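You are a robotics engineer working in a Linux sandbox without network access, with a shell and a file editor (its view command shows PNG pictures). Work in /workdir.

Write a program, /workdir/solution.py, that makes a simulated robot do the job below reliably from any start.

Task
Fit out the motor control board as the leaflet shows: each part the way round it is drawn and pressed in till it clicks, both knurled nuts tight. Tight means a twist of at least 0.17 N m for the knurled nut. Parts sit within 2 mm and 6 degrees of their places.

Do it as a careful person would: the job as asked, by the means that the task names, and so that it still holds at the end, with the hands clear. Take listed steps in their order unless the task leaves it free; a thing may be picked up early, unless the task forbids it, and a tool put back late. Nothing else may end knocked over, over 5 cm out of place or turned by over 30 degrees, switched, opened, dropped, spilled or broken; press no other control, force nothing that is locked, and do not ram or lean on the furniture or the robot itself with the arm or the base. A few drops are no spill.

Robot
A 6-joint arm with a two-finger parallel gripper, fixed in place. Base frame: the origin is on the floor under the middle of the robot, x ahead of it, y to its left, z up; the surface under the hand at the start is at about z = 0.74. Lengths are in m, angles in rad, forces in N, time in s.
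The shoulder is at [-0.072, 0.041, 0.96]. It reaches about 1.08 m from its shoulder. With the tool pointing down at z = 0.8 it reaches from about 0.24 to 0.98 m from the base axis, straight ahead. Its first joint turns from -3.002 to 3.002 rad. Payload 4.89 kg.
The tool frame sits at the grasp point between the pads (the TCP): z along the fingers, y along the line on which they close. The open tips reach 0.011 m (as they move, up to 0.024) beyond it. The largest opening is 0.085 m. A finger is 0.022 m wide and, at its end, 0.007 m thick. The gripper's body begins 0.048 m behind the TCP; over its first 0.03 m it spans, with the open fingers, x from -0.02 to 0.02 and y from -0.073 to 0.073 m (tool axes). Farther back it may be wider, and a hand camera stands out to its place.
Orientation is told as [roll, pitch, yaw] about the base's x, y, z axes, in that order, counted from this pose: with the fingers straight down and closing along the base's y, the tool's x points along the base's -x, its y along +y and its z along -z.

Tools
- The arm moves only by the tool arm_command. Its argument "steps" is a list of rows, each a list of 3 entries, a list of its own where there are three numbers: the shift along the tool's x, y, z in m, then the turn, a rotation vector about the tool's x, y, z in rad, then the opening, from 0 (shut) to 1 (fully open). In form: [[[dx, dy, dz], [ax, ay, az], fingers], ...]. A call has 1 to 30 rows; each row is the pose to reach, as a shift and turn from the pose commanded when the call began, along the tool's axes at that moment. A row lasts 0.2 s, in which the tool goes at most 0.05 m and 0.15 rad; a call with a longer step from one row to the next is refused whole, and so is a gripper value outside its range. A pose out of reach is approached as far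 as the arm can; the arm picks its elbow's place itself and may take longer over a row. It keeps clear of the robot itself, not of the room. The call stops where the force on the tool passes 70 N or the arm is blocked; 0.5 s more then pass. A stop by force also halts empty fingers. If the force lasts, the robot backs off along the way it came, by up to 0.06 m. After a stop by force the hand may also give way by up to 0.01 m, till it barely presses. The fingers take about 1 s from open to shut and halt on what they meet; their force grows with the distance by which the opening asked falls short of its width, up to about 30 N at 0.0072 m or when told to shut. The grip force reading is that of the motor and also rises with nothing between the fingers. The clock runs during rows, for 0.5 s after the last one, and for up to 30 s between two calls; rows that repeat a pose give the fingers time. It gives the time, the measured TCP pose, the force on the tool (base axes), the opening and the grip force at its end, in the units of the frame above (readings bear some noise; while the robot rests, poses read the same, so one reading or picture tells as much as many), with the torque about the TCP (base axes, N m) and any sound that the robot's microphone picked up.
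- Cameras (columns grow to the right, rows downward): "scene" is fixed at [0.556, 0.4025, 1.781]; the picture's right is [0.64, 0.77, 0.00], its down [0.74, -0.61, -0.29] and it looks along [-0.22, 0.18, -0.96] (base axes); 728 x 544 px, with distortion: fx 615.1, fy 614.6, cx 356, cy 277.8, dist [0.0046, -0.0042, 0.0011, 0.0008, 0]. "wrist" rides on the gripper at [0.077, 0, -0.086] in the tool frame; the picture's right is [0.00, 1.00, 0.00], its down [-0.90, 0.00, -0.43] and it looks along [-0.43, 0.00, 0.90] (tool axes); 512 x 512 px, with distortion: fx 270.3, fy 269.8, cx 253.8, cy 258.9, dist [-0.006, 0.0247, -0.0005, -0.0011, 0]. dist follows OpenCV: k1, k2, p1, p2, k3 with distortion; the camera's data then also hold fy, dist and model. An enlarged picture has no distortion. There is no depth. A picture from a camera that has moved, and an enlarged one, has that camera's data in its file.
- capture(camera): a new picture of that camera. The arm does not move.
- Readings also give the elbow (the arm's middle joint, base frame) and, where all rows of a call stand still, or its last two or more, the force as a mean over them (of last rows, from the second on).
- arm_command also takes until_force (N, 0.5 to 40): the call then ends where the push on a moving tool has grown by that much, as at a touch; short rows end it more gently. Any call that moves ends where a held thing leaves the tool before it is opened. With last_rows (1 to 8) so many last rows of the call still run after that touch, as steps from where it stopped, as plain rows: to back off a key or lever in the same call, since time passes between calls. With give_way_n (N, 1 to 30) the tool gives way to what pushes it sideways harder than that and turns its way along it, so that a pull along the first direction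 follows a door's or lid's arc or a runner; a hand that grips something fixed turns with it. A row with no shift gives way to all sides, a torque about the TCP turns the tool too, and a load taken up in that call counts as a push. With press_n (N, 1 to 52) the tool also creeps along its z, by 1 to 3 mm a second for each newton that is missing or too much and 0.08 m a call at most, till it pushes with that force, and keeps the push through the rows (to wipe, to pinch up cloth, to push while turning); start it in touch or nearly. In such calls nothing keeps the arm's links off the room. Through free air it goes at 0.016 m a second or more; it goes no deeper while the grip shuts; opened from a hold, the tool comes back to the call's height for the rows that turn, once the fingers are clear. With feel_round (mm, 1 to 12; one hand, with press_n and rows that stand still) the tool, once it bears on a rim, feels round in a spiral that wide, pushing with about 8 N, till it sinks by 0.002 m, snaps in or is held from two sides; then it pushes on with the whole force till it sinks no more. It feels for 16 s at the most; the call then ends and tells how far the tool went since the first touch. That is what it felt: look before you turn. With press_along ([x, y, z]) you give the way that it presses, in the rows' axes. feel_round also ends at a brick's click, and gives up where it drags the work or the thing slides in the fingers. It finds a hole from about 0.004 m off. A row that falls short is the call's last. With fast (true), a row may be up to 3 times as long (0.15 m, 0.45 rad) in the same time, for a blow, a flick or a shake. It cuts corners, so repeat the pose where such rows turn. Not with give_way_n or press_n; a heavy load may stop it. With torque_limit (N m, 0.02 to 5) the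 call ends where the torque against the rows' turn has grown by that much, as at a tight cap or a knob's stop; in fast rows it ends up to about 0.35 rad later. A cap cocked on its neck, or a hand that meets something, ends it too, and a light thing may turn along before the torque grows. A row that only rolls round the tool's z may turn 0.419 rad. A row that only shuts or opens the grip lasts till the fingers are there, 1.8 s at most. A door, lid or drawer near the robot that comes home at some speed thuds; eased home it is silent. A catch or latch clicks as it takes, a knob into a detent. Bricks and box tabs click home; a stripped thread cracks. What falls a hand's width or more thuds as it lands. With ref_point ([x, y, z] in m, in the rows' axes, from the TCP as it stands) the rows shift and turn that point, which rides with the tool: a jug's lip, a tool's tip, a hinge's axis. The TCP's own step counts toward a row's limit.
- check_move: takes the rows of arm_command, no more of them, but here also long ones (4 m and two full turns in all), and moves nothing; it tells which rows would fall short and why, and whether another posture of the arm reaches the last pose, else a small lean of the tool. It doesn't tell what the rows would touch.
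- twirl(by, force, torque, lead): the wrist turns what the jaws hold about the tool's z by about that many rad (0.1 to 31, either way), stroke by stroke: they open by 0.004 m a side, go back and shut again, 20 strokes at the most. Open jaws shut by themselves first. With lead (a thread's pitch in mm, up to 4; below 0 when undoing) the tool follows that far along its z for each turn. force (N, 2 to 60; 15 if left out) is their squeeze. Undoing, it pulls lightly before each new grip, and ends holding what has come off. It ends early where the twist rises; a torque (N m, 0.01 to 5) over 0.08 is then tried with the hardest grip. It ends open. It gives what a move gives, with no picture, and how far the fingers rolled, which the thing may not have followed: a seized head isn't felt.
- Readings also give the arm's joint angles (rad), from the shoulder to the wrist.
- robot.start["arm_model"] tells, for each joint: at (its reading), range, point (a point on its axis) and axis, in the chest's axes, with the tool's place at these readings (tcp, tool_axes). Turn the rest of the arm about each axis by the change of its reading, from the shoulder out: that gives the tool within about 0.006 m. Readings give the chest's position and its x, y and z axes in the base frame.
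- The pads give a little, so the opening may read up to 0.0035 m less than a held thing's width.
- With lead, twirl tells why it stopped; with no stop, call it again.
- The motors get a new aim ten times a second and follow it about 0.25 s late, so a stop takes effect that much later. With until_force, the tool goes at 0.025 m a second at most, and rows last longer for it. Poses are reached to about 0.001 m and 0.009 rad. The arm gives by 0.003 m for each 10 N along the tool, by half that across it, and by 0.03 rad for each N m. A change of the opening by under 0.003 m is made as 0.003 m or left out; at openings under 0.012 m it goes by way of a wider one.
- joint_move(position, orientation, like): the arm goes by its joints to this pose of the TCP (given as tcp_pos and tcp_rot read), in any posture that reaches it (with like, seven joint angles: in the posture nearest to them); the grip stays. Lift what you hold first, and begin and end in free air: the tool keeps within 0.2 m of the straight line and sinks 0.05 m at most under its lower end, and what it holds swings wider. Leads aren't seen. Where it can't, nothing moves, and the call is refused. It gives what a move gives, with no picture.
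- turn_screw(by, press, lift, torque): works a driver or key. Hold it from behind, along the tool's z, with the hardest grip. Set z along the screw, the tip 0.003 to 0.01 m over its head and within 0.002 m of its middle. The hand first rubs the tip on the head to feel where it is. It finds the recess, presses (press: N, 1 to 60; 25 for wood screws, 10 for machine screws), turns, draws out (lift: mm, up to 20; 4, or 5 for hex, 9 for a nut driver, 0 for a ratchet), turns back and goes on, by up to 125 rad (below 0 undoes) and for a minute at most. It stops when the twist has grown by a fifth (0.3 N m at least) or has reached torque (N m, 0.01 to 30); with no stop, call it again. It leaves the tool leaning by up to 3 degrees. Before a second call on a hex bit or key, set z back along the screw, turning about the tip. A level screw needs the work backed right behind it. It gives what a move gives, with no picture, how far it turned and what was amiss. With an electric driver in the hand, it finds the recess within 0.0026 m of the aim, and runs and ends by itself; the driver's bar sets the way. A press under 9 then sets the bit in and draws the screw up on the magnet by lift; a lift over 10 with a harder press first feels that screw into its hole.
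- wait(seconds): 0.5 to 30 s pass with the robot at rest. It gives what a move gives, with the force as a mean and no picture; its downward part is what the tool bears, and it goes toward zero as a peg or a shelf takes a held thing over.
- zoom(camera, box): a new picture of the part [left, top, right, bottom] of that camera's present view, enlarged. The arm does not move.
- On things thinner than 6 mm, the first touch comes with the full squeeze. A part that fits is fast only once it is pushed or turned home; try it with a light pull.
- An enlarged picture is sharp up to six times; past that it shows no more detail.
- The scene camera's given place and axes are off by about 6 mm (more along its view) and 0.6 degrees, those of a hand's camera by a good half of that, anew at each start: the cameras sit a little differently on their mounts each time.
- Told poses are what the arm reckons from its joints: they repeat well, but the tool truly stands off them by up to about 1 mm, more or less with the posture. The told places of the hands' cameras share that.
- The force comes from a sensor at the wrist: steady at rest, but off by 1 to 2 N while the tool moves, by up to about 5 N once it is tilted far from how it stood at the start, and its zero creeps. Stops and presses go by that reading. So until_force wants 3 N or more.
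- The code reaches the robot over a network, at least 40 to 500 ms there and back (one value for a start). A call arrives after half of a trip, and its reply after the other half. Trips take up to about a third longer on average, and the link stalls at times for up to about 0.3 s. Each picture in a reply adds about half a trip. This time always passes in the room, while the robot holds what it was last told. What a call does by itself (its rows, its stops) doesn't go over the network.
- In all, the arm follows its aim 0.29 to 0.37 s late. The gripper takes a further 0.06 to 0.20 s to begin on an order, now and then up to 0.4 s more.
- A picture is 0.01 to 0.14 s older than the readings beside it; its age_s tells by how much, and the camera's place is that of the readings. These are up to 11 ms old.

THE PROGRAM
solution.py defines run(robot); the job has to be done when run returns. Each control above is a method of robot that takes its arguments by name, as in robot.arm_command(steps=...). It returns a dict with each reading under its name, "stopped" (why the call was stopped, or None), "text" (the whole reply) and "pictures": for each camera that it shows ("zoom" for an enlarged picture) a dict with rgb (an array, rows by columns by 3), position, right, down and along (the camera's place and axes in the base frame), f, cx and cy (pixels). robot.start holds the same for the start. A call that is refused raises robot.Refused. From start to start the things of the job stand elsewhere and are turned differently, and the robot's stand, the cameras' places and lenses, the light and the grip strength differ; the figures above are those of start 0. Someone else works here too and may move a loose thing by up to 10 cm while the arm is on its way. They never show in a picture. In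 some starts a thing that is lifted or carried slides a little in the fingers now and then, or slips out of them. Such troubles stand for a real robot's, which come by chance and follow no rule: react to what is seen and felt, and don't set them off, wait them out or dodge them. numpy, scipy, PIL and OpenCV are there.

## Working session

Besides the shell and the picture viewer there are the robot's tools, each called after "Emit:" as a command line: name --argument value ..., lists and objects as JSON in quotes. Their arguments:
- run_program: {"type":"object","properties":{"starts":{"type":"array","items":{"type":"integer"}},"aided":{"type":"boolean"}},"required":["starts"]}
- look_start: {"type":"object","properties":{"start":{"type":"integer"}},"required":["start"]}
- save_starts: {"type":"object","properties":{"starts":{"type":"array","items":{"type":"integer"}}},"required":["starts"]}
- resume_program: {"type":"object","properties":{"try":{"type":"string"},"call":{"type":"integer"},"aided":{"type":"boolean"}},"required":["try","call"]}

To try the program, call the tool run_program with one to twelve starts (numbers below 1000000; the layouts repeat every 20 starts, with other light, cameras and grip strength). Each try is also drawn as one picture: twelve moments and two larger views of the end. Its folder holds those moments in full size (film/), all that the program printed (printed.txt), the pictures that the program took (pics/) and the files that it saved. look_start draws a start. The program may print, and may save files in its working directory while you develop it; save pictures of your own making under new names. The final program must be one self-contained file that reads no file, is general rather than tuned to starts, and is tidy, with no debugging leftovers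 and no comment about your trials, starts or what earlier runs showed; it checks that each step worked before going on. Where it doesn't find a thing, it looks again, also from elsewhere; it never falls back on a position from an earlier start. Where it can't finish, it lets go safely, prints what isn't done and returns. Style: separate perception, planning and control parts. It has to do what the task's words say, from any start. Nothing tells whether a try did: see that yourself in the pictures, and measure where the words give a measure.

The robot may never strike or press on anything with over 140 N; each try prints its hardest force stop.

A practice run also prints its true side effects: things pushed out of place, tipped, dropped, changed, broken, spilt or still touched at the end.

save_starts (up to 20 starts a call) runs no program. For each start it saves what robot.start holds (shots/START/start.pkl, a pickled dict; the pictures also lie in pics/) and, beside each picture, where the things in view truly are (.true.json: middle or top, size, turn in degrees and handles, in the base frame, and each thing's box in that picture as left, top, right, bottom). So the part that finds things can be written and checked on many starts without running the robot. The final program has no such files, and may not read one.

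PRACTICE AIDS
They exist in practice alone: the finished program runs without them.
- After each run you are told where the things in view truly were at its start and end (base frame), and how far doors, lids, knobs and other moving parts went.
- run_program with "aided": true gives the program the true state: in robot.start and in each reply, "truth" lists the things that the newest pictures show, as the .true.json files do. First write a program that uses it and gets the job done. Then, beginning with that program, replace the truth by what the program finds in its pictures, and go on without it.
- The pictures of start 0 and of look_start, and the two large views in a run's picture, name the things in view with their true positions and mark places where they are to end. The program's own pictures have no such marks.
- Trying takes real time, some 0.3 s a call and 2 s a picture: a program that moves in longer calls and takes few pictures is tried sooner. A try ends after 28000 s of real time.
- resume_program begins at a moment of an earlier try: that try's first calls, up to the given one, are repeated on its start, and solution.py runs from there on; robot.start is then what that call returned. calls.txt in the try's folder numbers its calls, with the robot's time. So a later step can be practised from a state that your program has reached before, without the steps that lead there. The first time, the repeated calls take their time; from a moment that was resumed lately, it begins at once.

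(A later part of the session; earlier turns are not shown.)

```bash
cd /workdir/dev; cat p4_search.py p4_held.py p4_map.py
```

```text
class Templates:
    """A shape drawn small from all sides, as one layer for each of its materials."""
    SIZE, SIDES, SPINS = 28, 260, 30

    def __init__(self, shape):
        self.shape, self.materials = shape, np.unique(shape.material)
        self.pixel = 2 * shape.radius / self.SIZE
        k = np.arange(self.SIDES) + 0.5
        z, around = 1 - 2 * k / self.SIDES, k * np.pi * (3 - np.sqrt(5))
        self.sights = np.c_[np.sqrt(1 - z * z) * np.cos(around), np.sqrt(1 - z * z) * np.sin(around), z]
        self.turns = np.array([turn_onto(sight, EZ) for sight in self.sights])
        self.spins = np.array([rot(EZ * a) for a in np.arange(self.SPINS) * 2 * np.pi / self.SPINS])
        n, distance, layers = 4 * self.SIZE, 0.2, []
        view = View(np.zeros((n, n, 3)), np.eye(4), 4 * distance / self.pixel, n / 2 - 0.5, n / 2 - 0.5)
        for R in self.turns:
            ids = render(shape, pose(R, distance * EZ - R @ shape.middle), view)
            fine = (ids >= 0)[..., None] & (shape.material[ids][..., None] == self.materials)
            layers.append(fine.reshape(self.SIZE, 4, self.SIZE, 4, -1).mean((1, 3)).transpose(2, 0, 1).ravel())
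        u, strength, self.basis = np.linalg.svd(np.array(layers, np.float32), full_matrices=False)
        self.basis, self.mix = self.basis[:90].T.copy(), (u * strength)[:, :90].T.copy()

    def match(self, view, point, reach):
        """For each spin and side the best score near the point and its shift; also the axes of the sight."""
        crop = view.around(point, 1.2 * self.shape.radius + reach, self.pixel / 3)
        hidden = crop.backdrop[0] * (crop.to_camera(point)[2] - self.shape.radius) > 1
        layers = [cv2.blur(crop.evidence(m) * ~hidden, (3, 3)) for m in self.materials]
        axes = turn_onto(view.camera[:3, 2], unit(point - view.eye)) @ view.camera[:3, :3]
        margin = int(np.ceil(reach / self.pixel))
        grid, shifts = (np.stack([*np.meshgrid(g, g), np.zeros((len(g), len(g)))], -1) * self.pixel for g in (
            np.arange(self.SIZE + 2 * margin) - margin - self.SIZE / 2 + 0.5, np.arange(-margin, margin + 1)))
        near = np.linalg.norm(shifts, axis=2) <= reach + self.pixel / 2
        scores, offsets = [], []
        for R in axes @ self.spins:
            uv = crop.project(point + grid @ R.T).astype(np.float32)
            patch = np.stack([cv2.remap(layer, uv[..., 0], uv[..., 1], cv2.INTER_LINEAR) for layer in layers], -1)
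            windows = np.lib.stride_tricks.sliding_window_view(patch, (self.SIZE, self.SIZE), (0, 1))[near]
            table = windows.reshape(len(windows), -1) @ self.basis @ self.mix
            scores.append(table.max(0))
            offsets.append(shifts[near][table.argmax(0)] @ R.T)
        return np.array(scores), np.array(offsets), axes

    def candidates(self, views, point, reach, count):
        """The best score near a point, and the poses there that go best with all the views."""
        matches = [self.match(view, point, reach) for view in views]
        turns = (matches[0][2] @ self.spins[:, None] @ self.turns).reshape(-1, 3, 3)
        total, normal, pull = 0, 0.02 * np.eye(3), 0
        picked = []
        for scores, offsets, axes in matches:
            local = axes.T @ turns
            side = np.argmax(local[:, 2] @ self.sights.T, 1)
            rest = local @ self.turns[side].transpose(0, 2, 1)
            spin = np.round(np.arctan2(rest[:, 1, 0], rest[:, 0, 0]) * self.SPINS / 2 / np.pi).astype(int) % self.SPINS
            total, pull = total + scores[spin, side], pull + offsets[spin, side]
            normal = normal + np.eye(3) - np.outer(axes[:, 2], axes[:, 2])
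            picked.append((offsets[spin, side], axes[:, :2]))
        shift = pull @ np.linalg.inv(normal)
        misfit = sum(np.linalg.norm((offset - shift) @ across, axis=1) for offset, across in picked) / len(views)
        total = total - np.abs(total) * 0.04 * np.maximum(misfit / self.pixel - 1, 0)
        best, poses = total.max() * self.pixel ** 2, []
        for _ in range(count):
            k = total.argmax()
            poses.append(pose(turns[k], point + shift[k] - turns[k] @ self.shape.middle))
            total[np.sum(turns * turns[k], (1, 2)) > 1 + 2 * np.cos(32 * DEG)] = -np.inf
        return best, poses


@cache
def templates(kind):
    return Templates(kind.shape)


def grain(kind):
    """The size of the finest pixel at which a kind of part is looked at."""
    return max(0.15 * MM, kind.shape.radius / 200)


def polish(kind, T, views, steps, prior=None, slips=None):
    pixels = np.array(steps) * grain(kind)
    return appraise(kind.shape, refine(kind.shape, T, views, pixels, prior, 0.5 * MM, slips), views, pixels[-1])


def lookalikes(kind, T):
    """The poses that put the part's body in the same place another way round."""
    return [T @ pose(R, kind.core - R @ kind.core) for R in kind.disguises]


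def best_pose(kind, poses, views, floor):
    """The best fit that these rough poses of a part lead to, none of it under the floor."""
    def best(fits, count):
        kept = []
        for fit in sorted(fits, key=lambda fit: sunk(fit) / (3 * MM) - fit.score):
            if not any(angle_between(fit.T @ twin, other.T) < 8 * DEG for other in kept for twin in kind.twins):
                kept.append(fit)
        return kept[:count]

    def sunk(fit):
        return max(floor - 1.5 * MM - apply(fit.T, kind.shape.corners)[:, 2].min(), 0)

    fits = [polish(kind, T, views, (5, 3.5, 2.5)) for T in poses]
    fits = [polish(kind, fit.T, views, (2.5, 2.5), slips=fit.slips) for fit in best(fits, 4)]
    fits += [polish(kind, T, views, (3.5, 2.5)) for T in lookalikes(kind, best(fits, 1)[0].T)]
    return best([polish(kind, fit.T, views, (2, 1.4, 1), slips=fit.slips) for fit in best(fits, 3)], 1)[0]


def convincing(fit):
    return fit.edges > 0.6 and fit.colour > 0.6 and fit.shown > 0.15


def strange_area(view, point, radius=20 * MM):
    """How much of what a view shows round a point is not the backdrop."""
    crop = view.around(point, radius, 0.5 * MM)
    return np.sum(ANY_COLOUR[crop.cells] > crop.background) * (crop.to_camera(point)[2] / crop.f) ** 2


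def identify(kinds, views, point, floor, hunches=()):
    """Which of these kinds of part lies near the point, and its fit; None if none does. Hunches are poses to try as well."""
    rough = [(*templates(kind).candidates(views, point, min(0.9 * kind.shape.radius, 22 * MM), 12), kind) for kind in kinds]
    rough.sort(key=lambda row: -row[0])
    found = [(kind, best_pose(kind, [*poses, *hunches], views, floor)) for score, poses, kind in rough[:3]
             if score >= min(0.55 * rough[0][0], rough[0][0])]
    found = [(kind, fit) for kind, fit in found if convincing(fit)]
    return max(found, key=lambda r: r[1].colour * r[1].shown * r[0].shape.area * r[1].edges ** 2, default=None)


def levelled(T):
    """The pose of a round part, spun about its axis so that its y axis is level."""
    return T @ pose(rot(EZ * np.arctan2(T[2, 1], T[2, 0])))


def judge(kind, T, view, steps, information):
    """The fit of a part in one close view, starting from a pose that is known that well."""
    pixels = np.array(steps) * grain(kind)
    return appraise(kind.shape, refine(kind.shape, T, [view], pixels, (T, information), 1e-6), [view], pixels[-1])


def merit(fit):
    return fit.score + 4 * fit.edges


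def fit_lying(kind, T, view):
    """The fit of a part that should lie at T; None if it is not seen there, or is seen another way round."""
    information = stiffness(np.array([1.5, 1.5, 0.4]) * MM, [0.008, 0.008, 0.04])
    fit = judge(kind, T, view, (4, 2.5, 1.5, 1), information)
    others = [judge(kind, other, view, (2.5, 1.5, 1), information) for other in lookalikes(kind, fit.T)[:7]]
    note('sight', fit, (fit.T - T)[:3, 3], angle_between(fit.T, T) / DEG, max([merit(o) for o in others], default=0) - merit(fit))
    return fit if convincing(fit) and fit.edges > 0.75 and all(merit(other) < merit(fit) + 0.3 for other in others) else None


def fit_in_jaws(kind, T, view, tool, gap):
    """The fit of a held part that was at T, and may have slid or turned between the pads."""
    steady = judge(kind, T, view, (2.2, 1.5, 1, 1), stiffness(np.array([0.6, 0.3, 0.6]) * MM, [0.02, 0.03, 0.02], tool))
    if steady.edges > 0.9 and steady.colour > 0.8:
        note('  steady', steady)
        return steady
    pivot = apply(tool, (finger_tip(gap) - 4 * MM) * EZ)
    loosely = stiffness(np.array([2.5, 0.5, 2.5]) * MM, [0.04, 0.2, 0.04], tool)
    fits = []
    for sag, turn in itertools.product(np.array([-3.5, 0, 3.5, 7, 11]) * MM, np.array([-36, -18, 0, 18, 36]) * DEG):
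        R = rot(tool[:3, 1] * turn)
        fits.append(judge(kind, pose(R, pivot - R @ pivot - sag * EZ) @ T, view, (3.5, 2.2), loosely))
    fits = [judge(kind, fit.T, view, (2.2, 1.5, 1, 1), loosely) for fit in sorted(fits, key=lambda fit: -fit.score)[:4]]
    slid = max(fits, key=merit)
    note('  steady', steady, 'slid', slid)
    return slid if merit(slid) > merit(steady) + 0.8 else steady


def fit_over_seat(kind, seat, view, heights):
    """The fit of a part that stands in a seat, at about one of these heights over it; None if it is not seen there."""
    information = stiffness(np.array([0.4, 0.4, 3]) * MM, [0.03, 0.03, 0.02], seat)
    fits = [judge(kind, shifted(seat, height * EZ), view, (3, 2, 1.4, 1), information) for height in heights]
    note('  gauge', *[(fit, (inv(seat) @ fit.T)[:3, 3]) for fit in sorted(fits, key=merit)[-1:]])
    fits = [fit for fit in fits if convincing(fit) and fit.edges > 0.7 and angle_between(fit.T, seat) < 8 * DEG
            and np.all(np.abs((inv(seat) @ fit.T)[:3, 3] - max(heights) / 2 * EZ) < [2 * MM, 2 * MM, max(heights) / 2 + 2.5 * MM])]
    return max(fits, key=merit, default=None)


def fit_fixture_closely(fixture, view, height):
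    """The fit in a close view of the board or a holder, which lies level at this height."""
    T = flat_pose([*fixture.T[:2, 3], height], yaw_of(fixture.T))
    prior = T, stiffness(np.array([1.5, 1.5, 0.5]) * MM, [0.002, 0.002, 0.005])
    fit = refine(fixture.kind.shape, T, [view], np.array([1, 0.6, 0.4, 0.25]) * MM, prior, 1e-6)
    return appraise(fixture.kind.shape, fit, [view], 0.25 * MM)


@dataclass(eq=False)
class Thing:
    kind: Kind
    T: np.ndarray
    doubt: float = 0.0

    @property
    def middle(self):
        return apply(self.T, self.kind.shape.middle)

    def boxes(self):
        boxes = leaflet_boxes() if self.kind is LEAFLET else Boxes.of(self.kind.shape.boxes)
        return Boxes(boxes.centre, boxes.axes, boxes.half + self.doubt).at(self.T)


class World:
    """What has been seen so far.

    seated maps the number of a place on the board to the part's pose there; spots are free points on the table.
    """

    def __init__(self):
        self.table = TABLE_HEIGHT
        self.fixtures, self.loose, self.seated = {}, [], {}
        self.clutter, self.spots = Boxes.of([]), []

    @property
    def board(self):
        return self.fixtures[BOARD]

    def things(self):
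        mounted = [Thing(PLACES[n][0], self.board.T @ T) for n, T in self.seated.items()]
        return list(self.fixtures.values()) + mounted + self.loose

    def holders(self, kind):
        return [Thing(holder, self.fixtures[mat].T @ T) for holder, mat, T in HOLDERS.get(kind, ()) if mat in self.fixtures]

    def known(self, *without):
        return [(thing.kind.shape, thing.T) for thing in self.things() if thing not in without]

    def add(self, kind, T):
        """Adds a loose part; one that all but touches the table or a mat is taken to lie on it."""
        low = apply(T, kind.shape.corners)[:, 2].min() - self.table
        rise = min((-low, MAT_TOP * MM - low), key=abs)
        T = shifted(T, EZ * rise * (abs(rise) < 1.5 * MM))
        self.loose.append(Thing(kind, levelled(T) if kind is NUT else T))
        return self.loose[-1]

    def missing(self):
        """The kinds of which a part has yet to be found."""
        seen = [thing.kind for thing in self.things()]
        return [kind for kind in PART_KINDS if seen.count(kind) < sum(k is kind for k, _ in PLACES)]


class TableMap:
    """A grid on the table, and what some views from above show in each of its cells."""
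    PITCH = 4 * MM

    def __init__(self, views, centre, reach, table):
        self.views, self.table = views, table
        steps = np.arange(-reach, reach, self.PITCH)
        self.points = np.stack([*np.meshgrid(centre[0] + steps, centre[1] + steps), np.full((len(steps),) * 2, table + 0.01)], -1)
        self.pixels = [view.project(self.points).astype(np.float32) for view in views]
        self.weights = [(view.shows(self.points, 2) * unit(view.eye - self.points)[..., 2] ** 12).astype(np.float32)
                        for view in views]
        self.seen = np.sum(self.weights, 0) > 0
        self.expect([])

    def expect(self, known):
        self.views = [view.amid(known) for view in self.views]

    def gather(self, image_of, blur=1.5 * MM, over_leaflet=True):
        """The mean over the views of an image made from each."""
        total, weights = 0, 1e-9
        for view, uv, weight in zip(self.views, self.pixels, self.weights):
            sigma = blur * view.f / (view.eye[2] - self.table)
            material = view.backdrop[1]
            clear = material >= 0
            if not over_leaflet:
                clear &= cv2.dilate((material == CARD).astype(np.uint8), np.ones((9, 9), np.uint8)) == 0
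            layers = cv2.GaussianBlur(np.dstack([image_of(view) * clear, clear]).astype(np.float32), (0, 0), sigma)
            cells = cv2.remap(layers, uv[..., 0], uv[..., 1], cv2.INTER_LINEAR)
            total, weights = total + weight * cells[..., 0], weights + weight * (cells[..., 1] + 0.01)
        return (total / weights).astype(np.float32)

    def peaks(self, image, apart, count):
        """The cells of the highest values, none nearer to another than the given distance."""
        image, cells = image.copy(), []
        for _ in range(count):
            cells.append(np.unravel_index(image.argmax(), image.shape))
            image[self.distance(self.points[cells[-1]]) < apart] = -np.inf
        return cells

    def distance(self, point):
        return np.linalg.norm((self.points - point)[..., :2], axis=-1)

    def scan(self, kind, count, allowed=True):
        """The likeliest poses of a large thing that stands upright on the table."""
        if kind is LEAFLET:
            shape, strange = LEAFLET_FOOT, (2 * self.strange() - 1) * self.seen
            evidence = {CARD: strange, WOOD: -strange}
        else:
            shape, evidence = kind.shape, {m: self.gather(lambda view: view.evidence(m)) for m in kind.telltale}
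        n = 2 * int(np.linalg.norm(shape.corners[:, :2], axis=1).max() / self.PITCH) + 3
        above = View(np.zeros((n, n, 3)), pose(np.diag([1, -1, -1]), 20 * EZ), 20 / self.PITCH, n // 2, n // 2)
        ids = render(shape, np.eye(4), above)[::-1]
        layers = [(image, ((ids >= 0) & (shape.material[ids] == m)).astype(np.float32)) for m, image in evidence.items()]
        best, heading = np.full(self.seen.shape, -np.inf), np.zeros(self.seen.shape)
        for degrees in range(0, 360, 6):
            turn = cv2.getRotationMatrix2D((n // 2, n // 2), -degrees, 1)
            score = sum(cv2.filter2D(image, -1, cv2.warpAffine(layer, turn, (n, n)), borderType=cv2.BORDER_CONSTANT)
                        for image, layer in layers)
            heading[score > best] = degrees * DEG
            best = np.maximum(best, score)
        cells = self.peaks(np.where(allowed, best, -np.inf), 0.08, count)
        return [flat_pose([*self.points[cell][:2], self.table], heading[cell]) for cell in cells if best[cell] > 0]

    def find_fixture(self, kind, allowed=True):
        """The fit of the board, a mat or the leaflet, or None."""
        fits = []
        for rough in self.scan(kind, 2, allowed):
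            outline = apply(rough, kind.shape.corners * [1, 1, 0])
            views = sorted(self.views, key=lambda view: -view.shows(outline).mean())[:4]
            views = [view for view in views if view.shows(outline).any()]
            for T in [rough] + lookalikes(kind, rough) if views else ():
                prior = T, stiffness([0.03, 0.03, 0.002], [0.002, 0.002, 0.1])
                fit = refine(kind.shape, T, views, np.array([5, 3.5, 2.5, 1.7, 1.2]) * MM, prior, 1 * MM)
                fits.append(appraise(kind.shape, fit, views, 1.2 * MM))
        fits = [fit for fit in fits if fit.colour > 0.5 and fit.edges > 0.3]
        return max(fits, key=lambda fit: fit.colour + 8 * fit.edges, default=None)

    def strange(self):
        """For each cell, from 0 to 1, how little it looks like what is expected there."""
        return self.gather(lambda view: ANY_COLOUR[view.cells] > view.background, over_leaflet=False)

    def clutter(self):
        """The cells of things too large to be parts, such as a cloth, or what lies beyond the table."""
        solid = ndimage.binary_opening(self.strange() > 0.6, np.ones((14, 14)))
        return ndimage.binary_propagation(solid, mask=ndimage.binary_dilation(solid, iterations=8) & (self.strange() > 0.6))

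    def table_top(self):
        """The cells that lie on the table: those amid cells that look as expected."""
        plain = ndimage.binary_opening(self.seen & (self.strange() < 0.3), np.ones((4, 4)))
        return ndimage.binary_fill_holes(ndimage.binary_closing(plain, np.ones((9, 9))))

    def near(self, things, margin):
        """The cells within a margin of the things' outlines."""
        cells = np.zeros(self.seen.shape, bool)
        for thing in things:
            local, shape = apply(inv(thing.T), self.points)[..., :2], thing.kind.shape
            cells |= np.linalg.norm(local - local.clip(shape.low[:2], shape.high[:2]), axis=-1) <= margin
        return cells

    def boxes(self, cells, height):
        """Boxes of this height over the given cells."""
        k, bounds = 5, []
        coarse = ndimage.maximum_filter(cells, k)[k // 2::k, k // 2::k]
        points, half = self.points[k // 2::k, k // 2::k, :2], k * self.PITCH / 2
        for row, line_points in zip(coarse, points):
            for run, in ndimage.find_objects(ndimage.label(row)[0]):
                bounds.append([[*(line_points[run][0] - half), self.table], [*(line_points[run][-1] + half), self.table + height]])
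        return Boxes.of(bounds)

    def hint(self, kind, allowed):
        """The point at which a loose part of this kind most seems to lie, or None."""
        if kind is BRIDGE:
            return next((apply(T, kind.shape.middle) for T in self.scan(kind, 1, allowed)), None)
        heat = self.gather(lambda view: np.max([view.evidence(m) for m in kind.telltale], 0).clip(1) - 1,
                           0.3 * kind.shape.radius, over_leaflet=False) * allowed
        cell, = self.peaks(heat, 0, 1)
        return self.points[cell] + 5 * MM * EZ if heat[cell] > 0.08 else None
```

```bash
cd /workdir/dev; cat p5_space.py
```

```text
# ======================================================================================
# Planning: the arm's reach, what is in its way, and how to take and turn a part.
# ======================================================================================

SHOULDER_POINT = np.array([0.06, 0.0, 0.96])
UPPER_ARM, FOREARM, SIDE_OFFSET, WRIST_OFFSET, HAND_LENGTH = 0.425, 0.392, 0.134, 0.1, 0.242
JOINT_LOW = np.array([-2.9, -1.6, -0.2, -1.1, 0.3, -3.0])
JOINT_HIGH = np.array([2.9, 1.9, 2.8, 4.7, 2.85, 3.0])
FULL_GAP = 0.0852
MOUNT = pose(rot(EY * -0.4453) @ rot(EZ * np.pi / 2), (0.077, 0, -0.087))


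def arm_posture(tools):
    """For each tool pose: the joint angles, boxes round wrist and forearm, and how far the arm is from its limits."""
    x, y, z = tools[:, :3, :3].transpose(2, 0, 1)
    wrist = tools[:, :3, 3] - HAND_LENGTH * z
    w = wrist - SHOULDER_POINT
    radius = np.maximum(np.hypot(w[:, 0], w[:, 1]), 0.15)
    pan = np.arctan2(w[:, 1], w[:, 0]) - np.arcsin(SIDE_OFFSET / radius)
    out = np.c_[np.cos(pan), np.sin(pan), 0 * pan]
    side = np.cross(EZ, out)
    pitch = np.arctan2(-np.sum(z * out, 1), -z[:, 2])
    link = out * np.cos(pitch)[:, None] - EZ * np.sin(pitch)[:, None]
    u = np.sqrt(radius ** 2 - SIDE_OFFSET ** 2) - WRIST_OFFSET * np.cos(pitch)
    v = w[:, 2] + WRIST_OFFSET * np.sin(pitch)
    bend = np.arccos(np.clip((u * u + v * v - UPPER_ARM ** 2 - FOREARM ** 2) / (2 * UPPER_ARM * FOREARM), -1, 1))
    lift = np.arctan2(u, v) - np.arctan2(FOREARM * np.sin(bend), UPPER_ARM + FOREARM * np.cos(bend))
    joints = np.c_[pan, lift, bend, lift + bend - pitch, np.arccos(np.clip(np.sum(z * side, 1), -1, 1)),
                   np.arctan2(np.sum(link * y, 1), -np.sum(link * x, 1))]

    fore = out * np.sin(lift + bend)[:, None] + EZ * np.cos(lift + bend)[:, None]
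    knuckle = wrist - WRIST_OFFSET * link
    boxes = Boxes(np.stack([wrist - 0.05 * link, knuckle - 0.09 * side, knuckle - 0.127 * side - 0.2 * fore], 1),
                  np.stack([np.stack([a, b, np.cross(a, b)], -1) for a, b in ((link, z), (side, link), (fore, side))], 1),
                  np.array([[0.115, 0.052, 0.052], [0.105, 0.052, 0.052], [0.2, 0.055, 0.055]]))
    camera = tools[:, None, :3, 3] + 0.08 * x[:, None] - 0.102 * z[:, None]
    limits = [boxes.distance(camera)[:, 1:].min(1) - 0.02, radius - 0.25, UPPER_ARM + FOREARM - 4 * MM - np.hypot(u, v),
              0.1 * np.minimum(joints - JOINT_LOW, JOINT_HIGH - joints).min(1)]
    return joints, boxes, np.min(limits, 0)


class Boxes:
    """Oriented boxes: centres (..., n, 3), axes (..., n, 3, 3) and half sizes (n, 3)."""

    def __init__(self, centre, axes, half):
        self.centre, self.axes, self.half = centre, axes, half

    @staticmethod
    def of(bounds, grow=0.0):
        bounds = np.asarray(bounds, float).reshape(-1, 2, 3)
        return Boxes(bounds.mean(1), np.tile(np.eye(3), (len(bounds), 1, 1)), np.ptp(bounds, axis=1) / 2 + grow)

    def __add__(self, other):
        return Boxes(np.concatenate([self.centre, other.centre], -2), np.concatenate([self.axes, other.axes], -3),
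                     np.concatenate([self.half, other.half]))

    def __getitem__(self, which):
        return Boxes(self.centre[..., which, :], self.axes[..., which, :, :], self.half[which])

    def at(self, T):
        R = T[..., None, :3, :3]
        return Boxes((R @ self.centre[..., None])[..., 0] + T[..., None, :3, 3], R @ self.axes, self.half)

    def extent(self):
        return (np.abs(self.axes) @ self.half[..., None])[..., 0]

    def lowest(self):
        return (self.centre - self.extent())[..., 2].min(-1)

    def distance(self, point):
        local = ((point - self.centre)[..., None, :] @ self.axes)[..., 0, :]
        return np.linalg.norm(np.maximum(np.abs(local) - self.half, 0), axis=-1)

    def cut(self, start, ends):
        """Whether the line from start to each of the ends passes through a box."""
        origin = ((start - self.centre)[:, None] @ self.axes)[:, 0]
        step = np.einsum("ki,nij->knj", ends - start, self.axes) + 1e-12
        a, b = (-self.half - origin) / step, (self.half - origin) / step
        return np.any(np.minimum(a, b).max(-1).clip(0) < np.maximum(a, b).min(-1).clip(None, 1), -1)

    def clearance(self, fixed, most):
        """For each of k placings of these boxes the gap to the fixed boxes, up to the most of interest."""
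        gap = np.full(len(self.centre), float(most))
        reach = self.extent() + most
        low, high = (self.centre - reach).min((0, 1)), (self.centre + reach).max((0, 1))
        extent = fixed.extent()
        near = np.all((fixed.centre + extent > low) & (fixed.centre - extent < high), 1)
        fixed, extent = fixed[near], extent[near]
        close = True
        for axis in range(3):
            apart = np.abs(self.centre[..., axis, None] - fixed.centre[:, axis])
            close = close & (apart < reach[..., axis, None] + extent[:, axis])
        k, i, j = np.nonzero(close)
        A = self.axes[k, i].transpose(0, 2, 1)
        R, t = A @ fixed.axes[j], A @ (fixed.centre[j] - self.centre[k, i])[..., None]
        S, a, b = np.abs(R), self.half[i][:, :, None], fixed.half[j][:, None, :]
        p, q = [1, 2, 0], [2, 0, 1]
        crossed = (np.abs(t[:, q] * R[:, p] - t[:, p] * R[:, q]) - a[:, p] * S[:, q] - a[:, q] * S[:, p]
                   - b[..., p] * S[..., q] - b[..., q] * S[..., p] - 1e-6) / np.sqrt(np.maximum(1 - R * R, 1e-6))
        faces = np.maximum(np.abs(t[..., 0]) - a[..., 0] - (S * b).sum(2), np.abs((t * R).sum(1)) - b[:, 0] - (S * a).sum(1))
        np.minimum.at(gap, k, np.maximum(faces.max(1), np.where(S < 0.9999, crossed, -1).max((1, 2))))
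        return gap


def finger_boxes(gap, narrowest=None):
    """The pads and their backs over a stroke from gap to narrowest, in the tool's frame."""
    inner = gap if narrowest is None else narrowest
    g, tip = gap / MM / 2, finger_tip(np.clip(0.0114, inner, gap)) / MM
    boxes = Boxes.of([])
    for s in (-1, 1):
        boxes += Boxes.of(np.array([[-11, s * inner / MM / 2, tip - 39], [11, s * (g + 8), tip],
                                    [-7.5, s * g, tip - 40], [7.5, s * (g + 14), tip - 6]]) * MM)
        boxes += Boxes(np.array([[0, s * (g + 16.2), tip - 28]]) * MM, rot(EX * s * 0.378)[None],
                       np.array([[7.5, 6, 21]]) * MM)
    return boxes


def palm_boxes(gap):
    """The links, the gripper's body and the camera, with some room to spare."""
    g, tip = gap / MM / 2, finger_tip(gap) / MM
    wide = max(g + 32, 63)
    return Boxes.of(np.array([
        [-15, -g - 32, tip - 61], [15, g + 32, tip - 37], [-22, -wide, -102], [22, wide, tip - 58],
        [-41, -45, -190], [41, 45, -94], [-46, -46, -295], [46, 46, -150], [-41, -45, -100], [41, 45, -80],
        [-59, -21, -125], [-30, 21, -80], [30, -17, -124], [101, 17, -80]]) * MM)


def hand_boxes(gap, narrowest=None):
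    return finger_boxes(gap, narrowest) + palm_boxes(gap)


def leaflet_boxes():
    """The tent with the stand behind it, and the wall beyond."""
    slope = rot(EX * -np.arctan2(138, 265))
    face = Boxes.of(np.array([[-210, 0, -120], [210, 150, 300]]) * MM).at(pose(slope))
    return face + Boxes.of(np.array([[-210, 138, 0], [210, 290, 265], [-1500, 400, 0], [1500, 500, 1000]]) * MM)


class Space:
    """What the arm has to keep clear of."""

    def __init__(self, world, without=(), headroom=0.0):
        self.floor = world.table + headroom
        self.boxes = sum((thing.boxes() for thing in world.things() if thing not in without), world.clutter)

    def room(self, tools, hand, most=10 * MM, strain=3):
        """The gap round hand and arm at each tool pose; negative where they collide or cannot reach.

        Being near the arm's limits counts as a gap of strain times the distance from them.
        """
        tools = np.reshape(tools, (-1, 4, 4))
        _, arm, slack = arm_posture(tools)
        gap = np.minimum(strain * (slack + 2 * MM) - 6 * MM, most)
        reached = np.flatnonzero(gap > -0.01)
        for part in np.array_split(reached, len(reached) // 100 + 1) if len(reached) else ():
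            boxes = hand.at(tools[part]) + Boxes(arm.centre[part], arm.axes[part], arm.half)
            gap[part] = np.min([gap[part], boxes.lowest() - self.floor, boxes.clearance(self.boxes, most)], 0)
        return gap


def swing_and_spin(T):
    """A tool's orientation as a lean (rotation vector) after a spin about the vertical."""
    swing = turn_onto(-EZ, T[:3, 2])
    return rotvec(swing), yaw_of(swing.T @ T[:3, :3] @ DOWN)


def line(A, B, step=0.04, turn=0.12):
    """Poses on the straight way from A to B, without A."""
    spin = rotvec(B[:3, :3] @ A[:3, :3].T)
    n = int(np.ceil(max(distance_between(A, B) / step, np.linalg.norm(spin) / turn, 0.5)))
    return [pose(rot(spin * s) @ A[:3, :3], A[:3, 3] + s * (B - A)[:3, 3]) for s in np.arange(1, n + 1) / n]


def leg(A, B):
    """Poses from A to B that spin the hand the way round that its last joint allows."""
    (lean_a, spin_a), (lean_b, spin_b) = swing_and_spin(A), swing_and_spin(B)
    joints = arm_posture(np.array([A, B]))[0]
    wanted = np.diff(joints[:, 0] - joints[:, 5])[0]
    spin = wanted + (spin_b - spin_a - wanted + np.pi) % (2 * np.pi) - np.pi
    turn = abs(spin) + np.linalg.norm(lean_b - lean_a)
    n = 3 * int(np.ceil(max(distance_between(A, B) / 0.045, turn / 0.14, 0.5)))
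    return [pose(rot(lean_a + s * (lean_b - lean_a)) @ rot(EZ * (spin_a + s * spin)) @ DOWN,
                 A[:3, 3] + s * (B - A)[:3, 3]) for s in np.arange(1, n + 1) / n]


def detours(A, B, floor):
    """Lists of poses to pass on the way from A to B, the simplest first."""
    def raised(T, height, inward=0.0, upright=False):
        p = T[:3, 3] - inward * unit((T[:3, 3] - SHOULDER_POINT) * [1, 1, 0])
        R = rot(EZ * swing_and_spin(T)[1]) @ DOWN if upright else T[:3, :3]
        return pose(R, [p[0], p[1], max(p[2], floor + height)])

    yield []
    for inward, height in itertools.product((0, 0.06, 0.15), (0.08, 0.12, 0.17, 0.25)):
        a, b = raised(A, height, inward), raised(B, height, inward)
        yield from ([a], [b], [a, b], [raised(A, 0.1), a, b, raised(B, 0.1)])
    for inward, height in itertools.product((0.1, 0.2, 0.3), (0.14, 0.25)):
        a, b = raised(A, height, inward, True), raised(B, height, inward, True)
        middle = raised(shifted(A, (B - A)[:3, 3] / 2), height, inward, True)
        yield from ([middle], [a, b], [raised(A, 0.1), a, b, raised(B, 0.1)],
                    [raised(A, height, inward), a, middle, b, raised(B, height, inward)])
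    random = np.random.default_rng(0)
    for _ in range(150):
        a, b = (shifted(raised(T, 0.12, 0.08), random.uniform(-1, 1, 3) * [0.12, 0.12, 0.05]) for T in (A, B))
        yield [raised(A, random.uniform(0.05, 0.1)), a, raised(a, 0.15, 0.1, True),
               raised(b, 0.15, 0.1, True), b, raised(B, random.uniform(0.05, 0.1))]


def plan_way(space, A, B, hand, margin=12 * MM):
    """A list of poses, one for each row, that leads from A to B without touching anything.

    Near the two ends it need not keep more room than they have.
    """
    def room(poses):
        return space.room(poses, hand, margin, 30)

    ends = room([A, B]) - 1 * MM
    for vias in detours(A, B, space.floor):
        stops = [A] + vias + [B]
        if np.any(room(stops) < min(ends.min(), 0)):
            continue
        legs = [leg(a, b) for a, b in zip(stops, stops[1:]) if not np.allclose(a, b)] or [[B] * 3]
        poses = np.concatenate(legs)
        away = [np.linalg.norm((poses - T)[:, :3, 3] * [1, 1, 0.15], axis=1)
                + 0.1 * np.linalg.norm((poses - T)[:, :3, :3], axis=(1, 2)) for T in (A, B)]
        needed = np.minimum(ends[0] + 0.1 * away[0], ends[1] + 0.1 * away[1]).clip(None, margin - 1 * MM)
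        jumps = np.abs(np.diff(arm_posture(poses)[0], axis=0)) > 0.5
        if not jumps.any() and all(np.all(room(poses[k::4]) >= needed[k::4]) for k in range(min(4, len(poses)))):
            return [T for poses in legs for T in poses[2::3] + poses[-1:]]
    return None


def plan_look(space, mount, tool, point, distance, taken, leans, frame, hand):
    """A tool pose from which the hand camera sees a point, from another side than the views taken.

    leans are the wanted angles of the sight from the vertical; frame is how far the point may lie from the
    middle of the part of the picture that the fingers leave free.
    """
    sights = np.array([rot(EZ * a) @ rot(EY * lean * DEG) @ -EZ
                       for lean in {*leans, 5, 20, 47} for a in np.arange(0, 360, 90 if lean < 10 else 20) * DEG])
    turns = np.array([rot(EZ * a) @ rot(EY * -pitch * DEG) @ DOWN
                      for a in swing_and_spin(tool)[1] + np.arange(0, 360, 20) * DEG for pitch in (-35, -18, 0, 15, 30, 45)])
    lean = np.arccos(-sights[:, 2])
    cost = 2 * np.abs(lean[:, None] - np.array(leans) * DEG).min(1)
    for eye in taken:
        cost += 3 * np.maximum(55 * DEG - np.arccos(np.clip(sights @ unit(point - eye), -1, 1)), 0)
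    cost += 3 * space.boxes.cut(point + 4 * MM * EZ, point - distance * sights)
    seen = np.einsum("si,tij->stj", sights, turns @ mount[:3, :3])
    x, y = seen[..., 0] / seen[..., 2], seen[..., 1] / seen[..., 2]
    y = y + 0.3
    s, t = np.nonzero((seen[..., 2] > 0) & (np.abs(x) < np.where(y < 0.3, frame, 0.1)) & (np.abs(y) < np.minimum(frame, 0.36)))
    turned = np.arccos(np.clip((np.sum(turns * tool[:3, :3], (1, 2)) - 1) / 2, -1, 1))
    cost = cost[s] + 0.25 * turned[t] + 0.3 * np.hypot(x, y)[s, t]
    for farther in (1, 1.2, 1.5):
        tools = np.tile(np.eye(4), (len(s), 1, 1))
        tools[:, :3, :3] = turns[t]
        tools[:, :3, 3] = point - farther * distance * sights[s] - turns[t] @ mount[:3, 3]
        order = np.argsort(cost + np.linalg.norm(tools[:, :3, 3] - tool[:3, 3], axis=1))
        for part in np.array_split(order, len(order) // 60 + 1):
            free = space.room(tools[part], hand, 20 * MM) > 18 * MM
            if free.any():
                return tools[part[free.argmax()]]
    return None


@cache
def hand_shape(gap):
    """The fingers and the front of the gripper, as what they hide from the hand camera."""
    boxes, solids = finger_boxes(gap)[[1, 2, 4, 5]] + palm_boxes(gap)[[1, 4]], []
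    g, tip = gap / MM / 2, finger_tip(gap) / MM
    boxes += Boxes.of([np.array([[-14, s * (g - 4), tip - 63], [14, s * (g + 32), tip - 37]]) * MM for s in (-1, 1)])
    for centre, axes, half in zip(boxes.centre / MM, boxes.axes, boxes.half / MM):
        faces = block(0, 0, *(2 * half[:2]), -half[2], half[2], BLACK).faces
        solids.append(Solid([(q @ axes.T + centre, m, bevel) for q, m, bevel in faces]))
    return Shape(solids)
```

```bash
cd /workdir/dev; cat p6_grasp.py p7_arm.py
```

```text
STAND_OFF, LIFT, HOVER = 55 * MM, 40 * MM, 55 * MM
STEEPEST = 62 * DEG
AS_IT_LIES, TIPPED = 3, 4


@dataclass
class Goal:
    """Where a part may be put: into a fixture, or on the table with a direction of its own pointing down.

    turns_left counts the set-downs that are still needed after this one; it is -1 for the part's place.
    """
    turns_left: int
    fixture: Thing = None
    T: np.ndarray = None
    down: tuple = None


@dataclass
class Move:
    """How to take a part and where to put it. hold is the tool's pose in the part's frame."""
    hold: np.ndarray
    width: float
    opening: float
    back: np.ndarray
    goal: Goal
    cost: float


def lean_of(tools):
    return np.arccos(np.clip(-tools[..., 2, 2], -1, 1))


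def crowding(gap):
    """The cost of having so little room."""
    return 0.25 * np.maximum(4 - gap / MM, 0) + 0.05 * np.maximum(8 - gap / MM, 0) + np.where(gap < 0.5 * MM, np.inf, 0)


def opened(width, spare):
    """An opening that is wider than a part by some spare, and that the jaws go to directly."""
    return max(width + spare, 12.5 * MM)


def holds_on(shape, grip, T):
    """Tool poses in the part's frame that put the pads on a grip from above, their costs, and the grip's width."""
    low, high = np.array(grip.low) * MM, np.array(grip.high) * MM
    middle, size = (low + high) / 2, high - low
    closing, u, v = np.roll(np.eye(3), -grip.axis, 0)
    spin = pose(rot(EZ * grip.spin))
    up, floor = (T @ spin)[2, :3], np.min(shape.corners @ T[2, :3]) + 0.7 * MM
    rise = unit(up - closing * (up @ closing))
    width, face = size @ closing, (size @ u) * (size @ v) / MM ** 2
    share = (np.arange(7) - 3) / 7
    patch = middle + (share[:, None, None] * size * u + share[:, None] * size * v).reshape(-1, 3)
    step = 1 * MM if min(size @ u, size @ v) < 6 * MM else 2 * MM
    deep, aside = (g.ravel() for g in np.meshgrid(np.arange(-8 * MM, 15 * MM, step), np.arange(-14 * MM, 15 * MM, 2 * step)))
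    holds, costs = [np.zeros((0, 4, 4))], [np.zeros(0)]
    for angle, y in itertools.product(np.arange(0, 360, 5) * DEG, (closing, -closing)):
        z = u * np.cos(angle) + v * np.sin(angle)
        x = np.cross(y, z)
        if up @ z > -np.cos(STEEPEST):
            continue
        tips = middle + np.outer(deep, z) + np.outer(aside, x)
        under = floor - (tips @ up - 11 * MM * abs(x @ up))
        tips += np.outer(under * (under > 0) * (under < step), rise)
        inside = np.minimum((tips @ z)[:, None] - patch @ z, 11 * MM - np.abs((tips @ x)[:, None] - patch @ x))
        covered = np.clip(inside / (1.5 * MM), 0, 1).mean(1)
        good = covered * face > min(grip.least, 0.3 * face)
        holds.append(np.tile(pose(np.c_[x, y, z]), (good.sum(), 1, 1)))
        holds[-1][:, :3, 3] = tips[good] - finger_tip(width) * z
        costs.append((grip.cost + 20 / (8 + covered * face) + 0.6 * (1 - covered) + 0.02 * np.abs(aside) / MM)[good])
    holds, costs = np.concatenate(holds), np.concatenate(costs)
    if len(holds):
        bounds = shape.boxes[:, :, grip.axis]
        proud = (bounds[:, 0] < low[grip.axis] - 0.4 * MM) | (bounds[:, 1] > high[grip.axis] + 0.4 * MM)
        fingers = finger_boxes(width + 8 * MM, width)[[0, 1, 3, 4]].at(holds)
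        free = palm_boxes(width)[:1].at(holds).clearance(Boxes.of(shape.boxes), 1 * MM) > 0
        free &= fingers.clearance(Boxes.of(shape.boxes[proud]), 2 * MM) > (1.4 if grip.least > 3 else 0.7) * MM
        holds, costs = holds[free], costs[free]
    return spin @ holds, costs, width


@cache
def skin(shape):
    """Points spread evenly over a shape's faces."""
    spacing = max(0.9 * MM, shape.radius / 45)
    points = []
    for a, b, c, d in shape.quads:
        s, t = (np.linspace(0, 1, 2 + int(np.linalg.norm(side) / spacing)) for side in (b - a, d - a))
        near, far = a + np.outer(s, b - a), d + np.outer(s, c - d)
        points.append((near + t[:, None, None] * (far - near)).reshape(-1, 3))
    points = np.concatenate(points)
    return points[np.unique(np.round(points / spacing), axis=0, return_index=True)[1]]


def pinches(shape, T):
    """Batches of (holds, costs, width) that squeeze a part level from any side, by whatever stands out there."""
    points, middle = apply(T, skin(shape)), apply(T, shape.middle)
    for yaw in np.arange(0, 180, 10) * DEG:
        across, y = rot(EZ * yaw).T[:2]
        along, wide = (points - middle) @ across, points @ y
        offsets, heights = (g.ravel() for g in np.meshgrid(np.linspace(along.min(), along.max(), 11)[1:-1],
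                                                           np.array([0.6, 2.5, 5, 9]) * MM))
        batches = {}
        for lean in np.arange(-55, 56, 11) * DEG:
            z = across * np.sin(lean) - EZ * np.cos(lean)
            x = np.cross(y, z)
            tips = middle + np.outer(offsets, across) + x * 11 * MM * np.sign(x[2]) * min(abs(lean) / 0.4, 1)
            tips[:, 2] = points[:, 2].min() + heights + 11 * MM * abs(x[2])
            inside = np.minimum((tips @ z)[:, None] - points @ z, 11 * MM - np.abs((tips @ x)[:, None] - points @ x))
            for tip, depth in zip(tips, inside):
                between = np.flatnonzero(depth > 0)
                if len(between) < 20:
                    continue
                low, high = wide[between].min(), wide[between].max()
                sides = [between[np.abs(wide[between] - face) < 0.4 * MM] for face in (low, high)]
                a, b = (points[side].mean(0) for side in sides)
                skew = np.linalg.norm(np.cross(b - a, y)) / (high - low + 1e-6)
                bite = min(depth[between[np.abs(wide[between] - face) < 3 * MM]].max() for face in (low, high))
                if skew < 0.6 and bite > 1 * MM and 3 * MM < high - low < 60 * MM:
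                    width = np.ceil((high - low) / MM) * MM
                    p = tip + y * ((low + high) / 2 - tip @ y) - finger_tip(width) * z
                    cost = 6 * skew + 8 * MM / bite + 30 * np.linalg.norm(((a + b) / 2 - middle) @ across)
                    batches.setdefault(width, []).extend((pose(np.c_[s * x, s * y, z], p), cost) for s in (-1, 1))
        for width, rows in batches.items():
            holds = inv(T) @ np.array([tool for tool, _ in rows])
            free = hand_boxes(width + 10 * MM, width + 1 * MM).at(holds).clearance(Boxes.of(shape.boxes), 1 * MM) > -0.1 * MM
            if free.any():
                yield holds[free], np.array([cost for _, cost in rows])[free] + 4, width


def rest_pose(shape, down, spot, yaw):
    R = rot(EZ * yaw) @ turn_onto(unit(down), -EZ)
    middle = R @ shape.middle
    return pose(R, spot - [middle[0], middle[1], (shape.corners @ R.T)[:, 2].min()])


def awkwardness(tools):
    """The cost of leaning the hand."""
    lean = lean_of(tools)
    return 0.7 * lean ** 2 + 3 * np.maximum(lean - 50 * DEG, 0) + np.where(lean > STEEPEST + 0.01, np.inf, 0)


class MovePlanner:
    """Finds the next move that brings one part nearer to its place on the board."""

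    def __init__(self, world, thing, place, shunned=()):
        self.kind, self.spots, self.start, self.shunned = thing.kind, world.spots, thing.T, shunned
        self.space = Space(world, [thing])
        self.prospects = {}
        kind = self.kind
        self.rests = [Goal(left, down=down) for down, left in kind.rests]
        seats = [Goal(-1, world.board, world.board.T @ place @ twin) for twin in kind.twins]
        for holder in world.holders(kind):
            if distance_between(holder.T, thing.T) > 4 * MM:
                seats += [Goal(0, holder, holder.T @ twin) for twin in HALF_TURN]
        others = sum((other.boxes() for other in world.loose if other is not thing), Boxes.of([]))
        self.goals = self.rests + [goal for goal in seats if Boxes.of(kind.shape.boxes).at(goal.T[None]).clearance(others, 2 * MM) > MM]

    def plan(self):
        """The best move by one of the part's own grips, or None. Holds like the shunned ones are avoided."""
        return self._best(self.start, self.goals, self._grips(self.start), True)

    def relocate(self):
        """A move by any hold that takes the part to a free spot, as it lies or tipped so that it falls over."""
        down = -self.start[2, :3]
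        sides = [unit(np.cross(down, axis)) for axis in np.eye(3)[np.argsort(np.abs(down))[:2]]]
        goals = [Goal(AS_IT_LIES, down=down)] + [Goal(TIPPED, down=rot(s * side * 50 * DEG) @ down) for side in sides for s in (-1, 1)]
        return self._best(self.start, goals, [*self._grips(self.start), *pinches(self.kind.shape, self.start)], True)

    def _grips(self, T):
        return [holds_on(self.kind.shape, grip, T) for grip in self.kind.grips]

    def put_away(self, hold, width):
        """A goal on the table at which the part can be let go as it is held now, or None."""
        hand, down = hand_boxes(opened(width, 8 * MM), width), hold[:3, 2]
        for goal in sorted(self.rests, key=lambda goal: self._end_costs(goal, hold[None], hand)[0]):
            if np.isfinite(self._end_costs(goal, hold[None], hand)[0]):
                for _, T in self._free_poses(goal, hold, width):
                    return Goal(goal.turns_left, T=T)
        for drop in np.array([0, 4, 10, 20]) * MM:
            for _, T in self._free_poses(Goal(TIPPED, down=down), hold, width, drop):
                return Goal(TIPPED, T=T)
        return None

    def _end_costs(self, goal, holds, hand):
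        if goal.fixture:
            tools = goal.T @ holds
            lean, camera_low = lean_of(tools), np.maximum(-tools[:, 2, 0], 0)
            steepness = unit((holds @ MOUNT)[:, :3, 3] - self.kind.shape.middle)[:, 2]
            costs = 1.5 * lean + 2 * camera_low + 15 * np.maximum(steepness - np.cos(32 * DEG), 0)
            costs = np.where((lean <= self.kind.lean) & (steepness < np.cos(20 * DEG)), costs, np.inf)
        else:
            tools = rest_pose(self.kind.shape, goal.down, np.zeros(3), 0) @ holds
            costs = awkwardness(tools) + crowding(hand.at(tools).lowest() - 0.5 * MM)
        return costs + 6 * (1 + goal.turns_left)

    def _options(self, T, goals, grips):
        """Batches of (costs, holds, width, opening, goal), with the costs that are known without looking round."""
        for holds, costs, width in grips:
            hand = hand_boxes(opened(width, 5 * MM), width)
            keep = hand.at(T @ holds).lowest() > self.space.floor + 0.5 * MM
            holds, costs = holds[keep], costs[keep]
            costs = costs + awkwardness(T @ holds) + 1.5 * np.abs((T @ holds)[:, 2, 1])
            for other in self.shunned:
                costs += 1.5 * (np.sum((T @ holds)[:, :3, :3] * other[:3, :3], (1, 2)) > 2.9)
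            for goal in goals:
                total = costs + self._end_costs(goal, holds, hand)
                order = np.argsort(total)[:np.isfinite(total).sum()]
                for part in np.array_split(order, len(order) // 120 + 1) if len(order) else ():
                    for spare, tight in ((10 * MM, 0), (6 * MM, 0.5), (3.5 * MM, 1.2)):
                        yield total[part] + tight, holds[part], width, opened(width, spare), goal

    def _best(self, T, goals, grips, look_ahead):
        best = None
        for costs, holds, width, opening, goal in sorted(self._options(T, goals, grips), key=lambda row: row[0][0]):
            limit = np.inf if best is None else best.cost - (0.15 if look_ahead else 2)
            if costs[0] > limit:
                break
            checks = [(T, hand_boxes(opening, width), True)]
            if goal.fixture:
                release = hand_boxes(opened(width, 5 * MM), width)
                checks += [(shifted(goal.T, up * EZ), release, up == 0) for up in (0, 10 * MM, 25 * MM, HOVER)]
            for where, boxes, counts in checks:
                alive = costs < limit
                if alive.any():
                    extra = crowding(self.space.room(where @ holds[alive], boxes, 8 * MM))
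                    costs[alive] += extra if counts else np.where(np.isinf(extra), np.inf, 0)
            for i in np.argsort(costs)[:3]:
                back = self._way_in(T @ holds[i], width, opening) if costs[i] < limit else None
                end = back is not None and (self._settle(goal, holds[i], width) if look_ahead else goal)
                if end:
                    best = Move(holds[i], width, opening, back, end, costs[i])
                    break
        return best

    def _way_in(self, tool, width, opening):
        """The direction from which the hand can come to a pose; None if it cannot, or cannot lift from there."""
        outward = unit((tool[:3, 3] - SHOULDER_POINT) * [1, 1, 0])
        ways = [EZ, unit(EZ - tool[:3, 2]), -tool[:3, 2], unit(EZ - 0.6 * outward)]
        steps = np.array([3, 7, 13, 22, LIFT / MM, STAND_OFF / MM]) * MM
        hand = hand_boxes(opening)
        room = [np.min(self.space.room([shifted(tool, way * s) for s in steps], hand) - 0.1 * steps) for way in ways]
        way = int(np.argmax(np.minimum(room, 2 * MM) - 0.2 * MM * np.arange(len(ways))))
        lifted = self.space.room([shifted(tool, EZ * s) for s in steps[:-1]], hand_boxes(width))
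        return ways[way] if room[way] >= 0 and lifted.min() >= 0 else None

    def _settle(self, goal, hold, width):
        """The goal with a pose from which the part's next move takes it further, or None."""
        if goal.turns_left < 0:
            return goal
        poses = [(None, goal.T)] if goal.fixture else itertools.islice(self._free_poses(goal, hold, width), 8)
        for key, T in poses:
            key = id(goal), key
            if key not in self.prospects:
                nearer = [other for other in self.goals if other.turns_left < goal.turns_left]
                self.prospects[key] = goal.turns_left == TIPPED or self._best(T, nearer, self._grips(T), False)
            if self.prospects[key]:
                return Goal(goal.turns_left, goal.fixture, T)
        return None

    def _free_poses(self, goal, hold, width, drop=0.0):
        """Numbered poses at free spots in which the part can be let go."""
        shape, hand = self.kind.shape, hand_boxes(opened(width, 8 * MM), width)
        for n, spot in enumerate(self.spots):
            rests = np.array([rest_pose(shape, goal.down, spot + drop * EZ, yaw * DEG) for yaw in range(0, 360, 30)])
            tools = rests @ hold
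            free = self.space.room(tools, hand) > 0.5 * MM
            free &= self.space.room([shifted(tool, LIFT * EZ) for tool in tools], hand, 25 * MM) > 20 * MM
            free &= Boxes.of(shape.boxes).at(rests).clearance(self.space.boxes, 40 * MM) > 30 * MM
            outward = unit((spot - SHOULDER_POINT) * [1, 1, 0])
            for k in sorted(np.flatnonzero(free), key=lambda k: -abs(tools[k, :3, 1] @ outward))[:4]:
                yield (n, k), rests[k]


# ======================================================================================
# Control: the arm, the cameras and the order of the work.
# ======================================================================================

class Trouble(Exception):
    """A step did not go as it should; the caller tries it another way."""


class Arm:
    """Moves the tool along lists of poses. tool is where it would stand if nothing pushed on it."""
    GIVE = 0.4 * MM

    def __init__(self, robot):
        self.robot, self.reading = robot, robot.start
        self.tool, self.opening = self.measured(), FULL_GAP
        self.load = Boxes.of([])
        self.sounds = []

    def measured(self):
        return pose(Rotation.from_euler("xyz", self.reading["tcp_rot"]).as_matrix() @ DOWN, self.reading["tcp_pos"])

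    @property
    def gap(self):
        return self.reading["finger_gap"]

    @property
    def force(self):
        return np.array(self.reading.get("mean force", self.reading["contact_force"]))

    def boxes(self):
        return hand_boxes(max(self.gap, self.opening)) + self.load

    def _keep(self, reading):
        self.reading = reading
        self.sounds.append(str(reading.get("heard", "")))
        return reading["stopped"]

    def follow(self, poses, **options):
        """Runs through the poses; returns why the robot stopped early, or None."""
        for first in range(0, len(poses), 30):
            part = poses[first:first + 30]
            local = inv(self.tool) @ np.array(part)
            steps = [[T[:3, 3].tolist(), rotvec(T[:3, :3]).tolist(), self.opening / FULL_GAP] for T in local]
            try:
                stopped = self._keep(self.robot.arm_command(steps=steps, **options))
            except self.robot.Refused as refusal:
                raise Trouble(f"the robot refused a move: {refusal}") from refusal
            self.tool = self.measured() if stopped else part[-1]
            if stopped and "left the tool" in stopped:
                raise Trouble("the part slipped from the fingers")
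            if stopped:
                return stopped
        return None

    def glide(self, target, step=0.02, settle=1, **options):
        return self.follow(line(self.tool, target, step) + [target] * settle, **options)

    def shift(self, by, step=0.02, settle=0, **options):
        return self.glide(shifted(self.tool, by), step, settle, **options)

    def feel(self, target, force=4.0):
        """Goes slowly to a pose, more slowly at the end; tells whether something is in the way."""
        for again in range(4):
            start, way = self.tool, (target - self.tool)[:3, 3]
            near = shifted(target, -unit(way) * min(6 * MM, np.linalg.norm(way)))
            if not self.follow(line(start, near, (1 if again else 4) * MM, 0.03) + line(near, target, 1 * MM), until_force=force):
                return False
            if again and distance_between(start, self.tool) < 0.8 * MM:
                break
        return True

    def rest(self):
        """Stands still for a moment; returns the force on the tool."""
        self.follow([self.tool] * 3)
        return self.force

    def unload(self, free):
        """Backs off till the force on the tool is about what it was in free air."""
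        for _ in range(4):
            push = self.force - free
            if np.linalg.norm(push) < 1.5:
                break
            self.shift(push * [0.4, 0.4, 0.9] * self.GIVE, settle=2)

    def set_gap(self, opening):
        self.opening = min(opening, FULL_GAP)
        self.rest()

    def twirl(self, **options):
        self._keep(self.robot.twirl(**options))
        self.tool, self.opening = self.measured(), self.gap
        return self.reading["text"]

    def travel(self, space, target):
        """Goes to a pose on a way that is clear."""
        way = plan_way(space, self.tool, target, self.boxes())
        if way is None:
            raise Trouble("no clear way")
        stopped = self.follow(way + [target])
        if stopped or distance_between(self.measured(), target) > 4 * MM or angle_between(self.measured(), target) > 0.03:
            self.tool = self.measured()
            raise Trouble(stopped or "the arm fell short")


@dataclass
class Shot:
    rgb: np.ndarray
    tool: np.ndarray
    lens: tuple
    gap: float


def camera_pose(picture):
    U, _, V = np.linalg.svd(np.c_[picture["right"], picture["down"], picture["along"]])
    return pose(U @ V, picture["position"])


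class Eyes:
    """Takes pictures, and brings the hand camera to where it sees a point."""

    def __init__(self, robot, arm, world):
        self.robot, self.arm, self.world = robot, arm, world
        self.mount, self.gains = MOUNT, None
        picture = robot.start["pictures"]["wrist"]
        self.lens, self.width = (picture["f"], picture["cx"], picture["cy"]), len(picture["rgb"])

    def scene(self):
        picture = self.robot.capture(camera="scene")["pictures"]["scene"]
        rgb = picture["rgb"]
        return View(rgb * balance([rgb]), camera_pose(picture), picture["f"], picture["cx"], picture["cy"])

    def shoot(self, point, radius):
        """An enlarged picture of what lies within a radius of a point."""
        view = View(np.zeros((1, 1, 3)), self.arm.tool @ self.mount, *self.lens)
        half = int(np.clip(radius * view.f / view.to_camera(point)[2], self.width / 12 + 1, self.width / 2))
        middle = np.clip(np.round(view.project(point)), half, self.width - half).astype(int)
        box = np.r_[middle - half, middle + half].tolist()
        picture = self.robot.zoom(camera="wrist", box=box)["pictures"]["zoom"]
        self.arm.tool = camera_pose(picture) @ inv(MOUNT)
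        return Shot(picture["rgb"], self.arm.tool, (picture["f"], picture["cx"], picture["cy"]), self.arm.gap)

    def view(self, shot, known=(), mount=None):
        gap = round(shot.gap, 3)
        return View(shot.rgb * self.gains, shot.tool @ (self.mount if mount is None else mount), *shot.lens,
                    [(hand_shape(gap), shot.tool), (pads_shape(gap), shot.tool)], known)

    def look(self, point, radius, distance, count=1, lean=33, headroom=0.035, taken=()):
        """Shots of a point from up to so many sides."""
        space, shots = Space(self.world, headroom=headroom), []
        eyes = [apply(shot.tool, self.mount[:3, 3]) for shot in taken]
        frame = max(0.12, 0.75 - 1.3 * radius / distance)
        for _ in range(count + 2):
            tool = plan_look(space, self.mount, self.arm.tool, point, distance, eyes, (lean,), frame, self.arm.boxes())
            if tool is None or len(shots) == count:
                break
            eyes.append(apply(tool, self.mount[:3, 3]))
            with suppress(Trouble):
                self.arm.travel(space, tool)
                shots.append(self.shoot(point, radius))
        return shots
```

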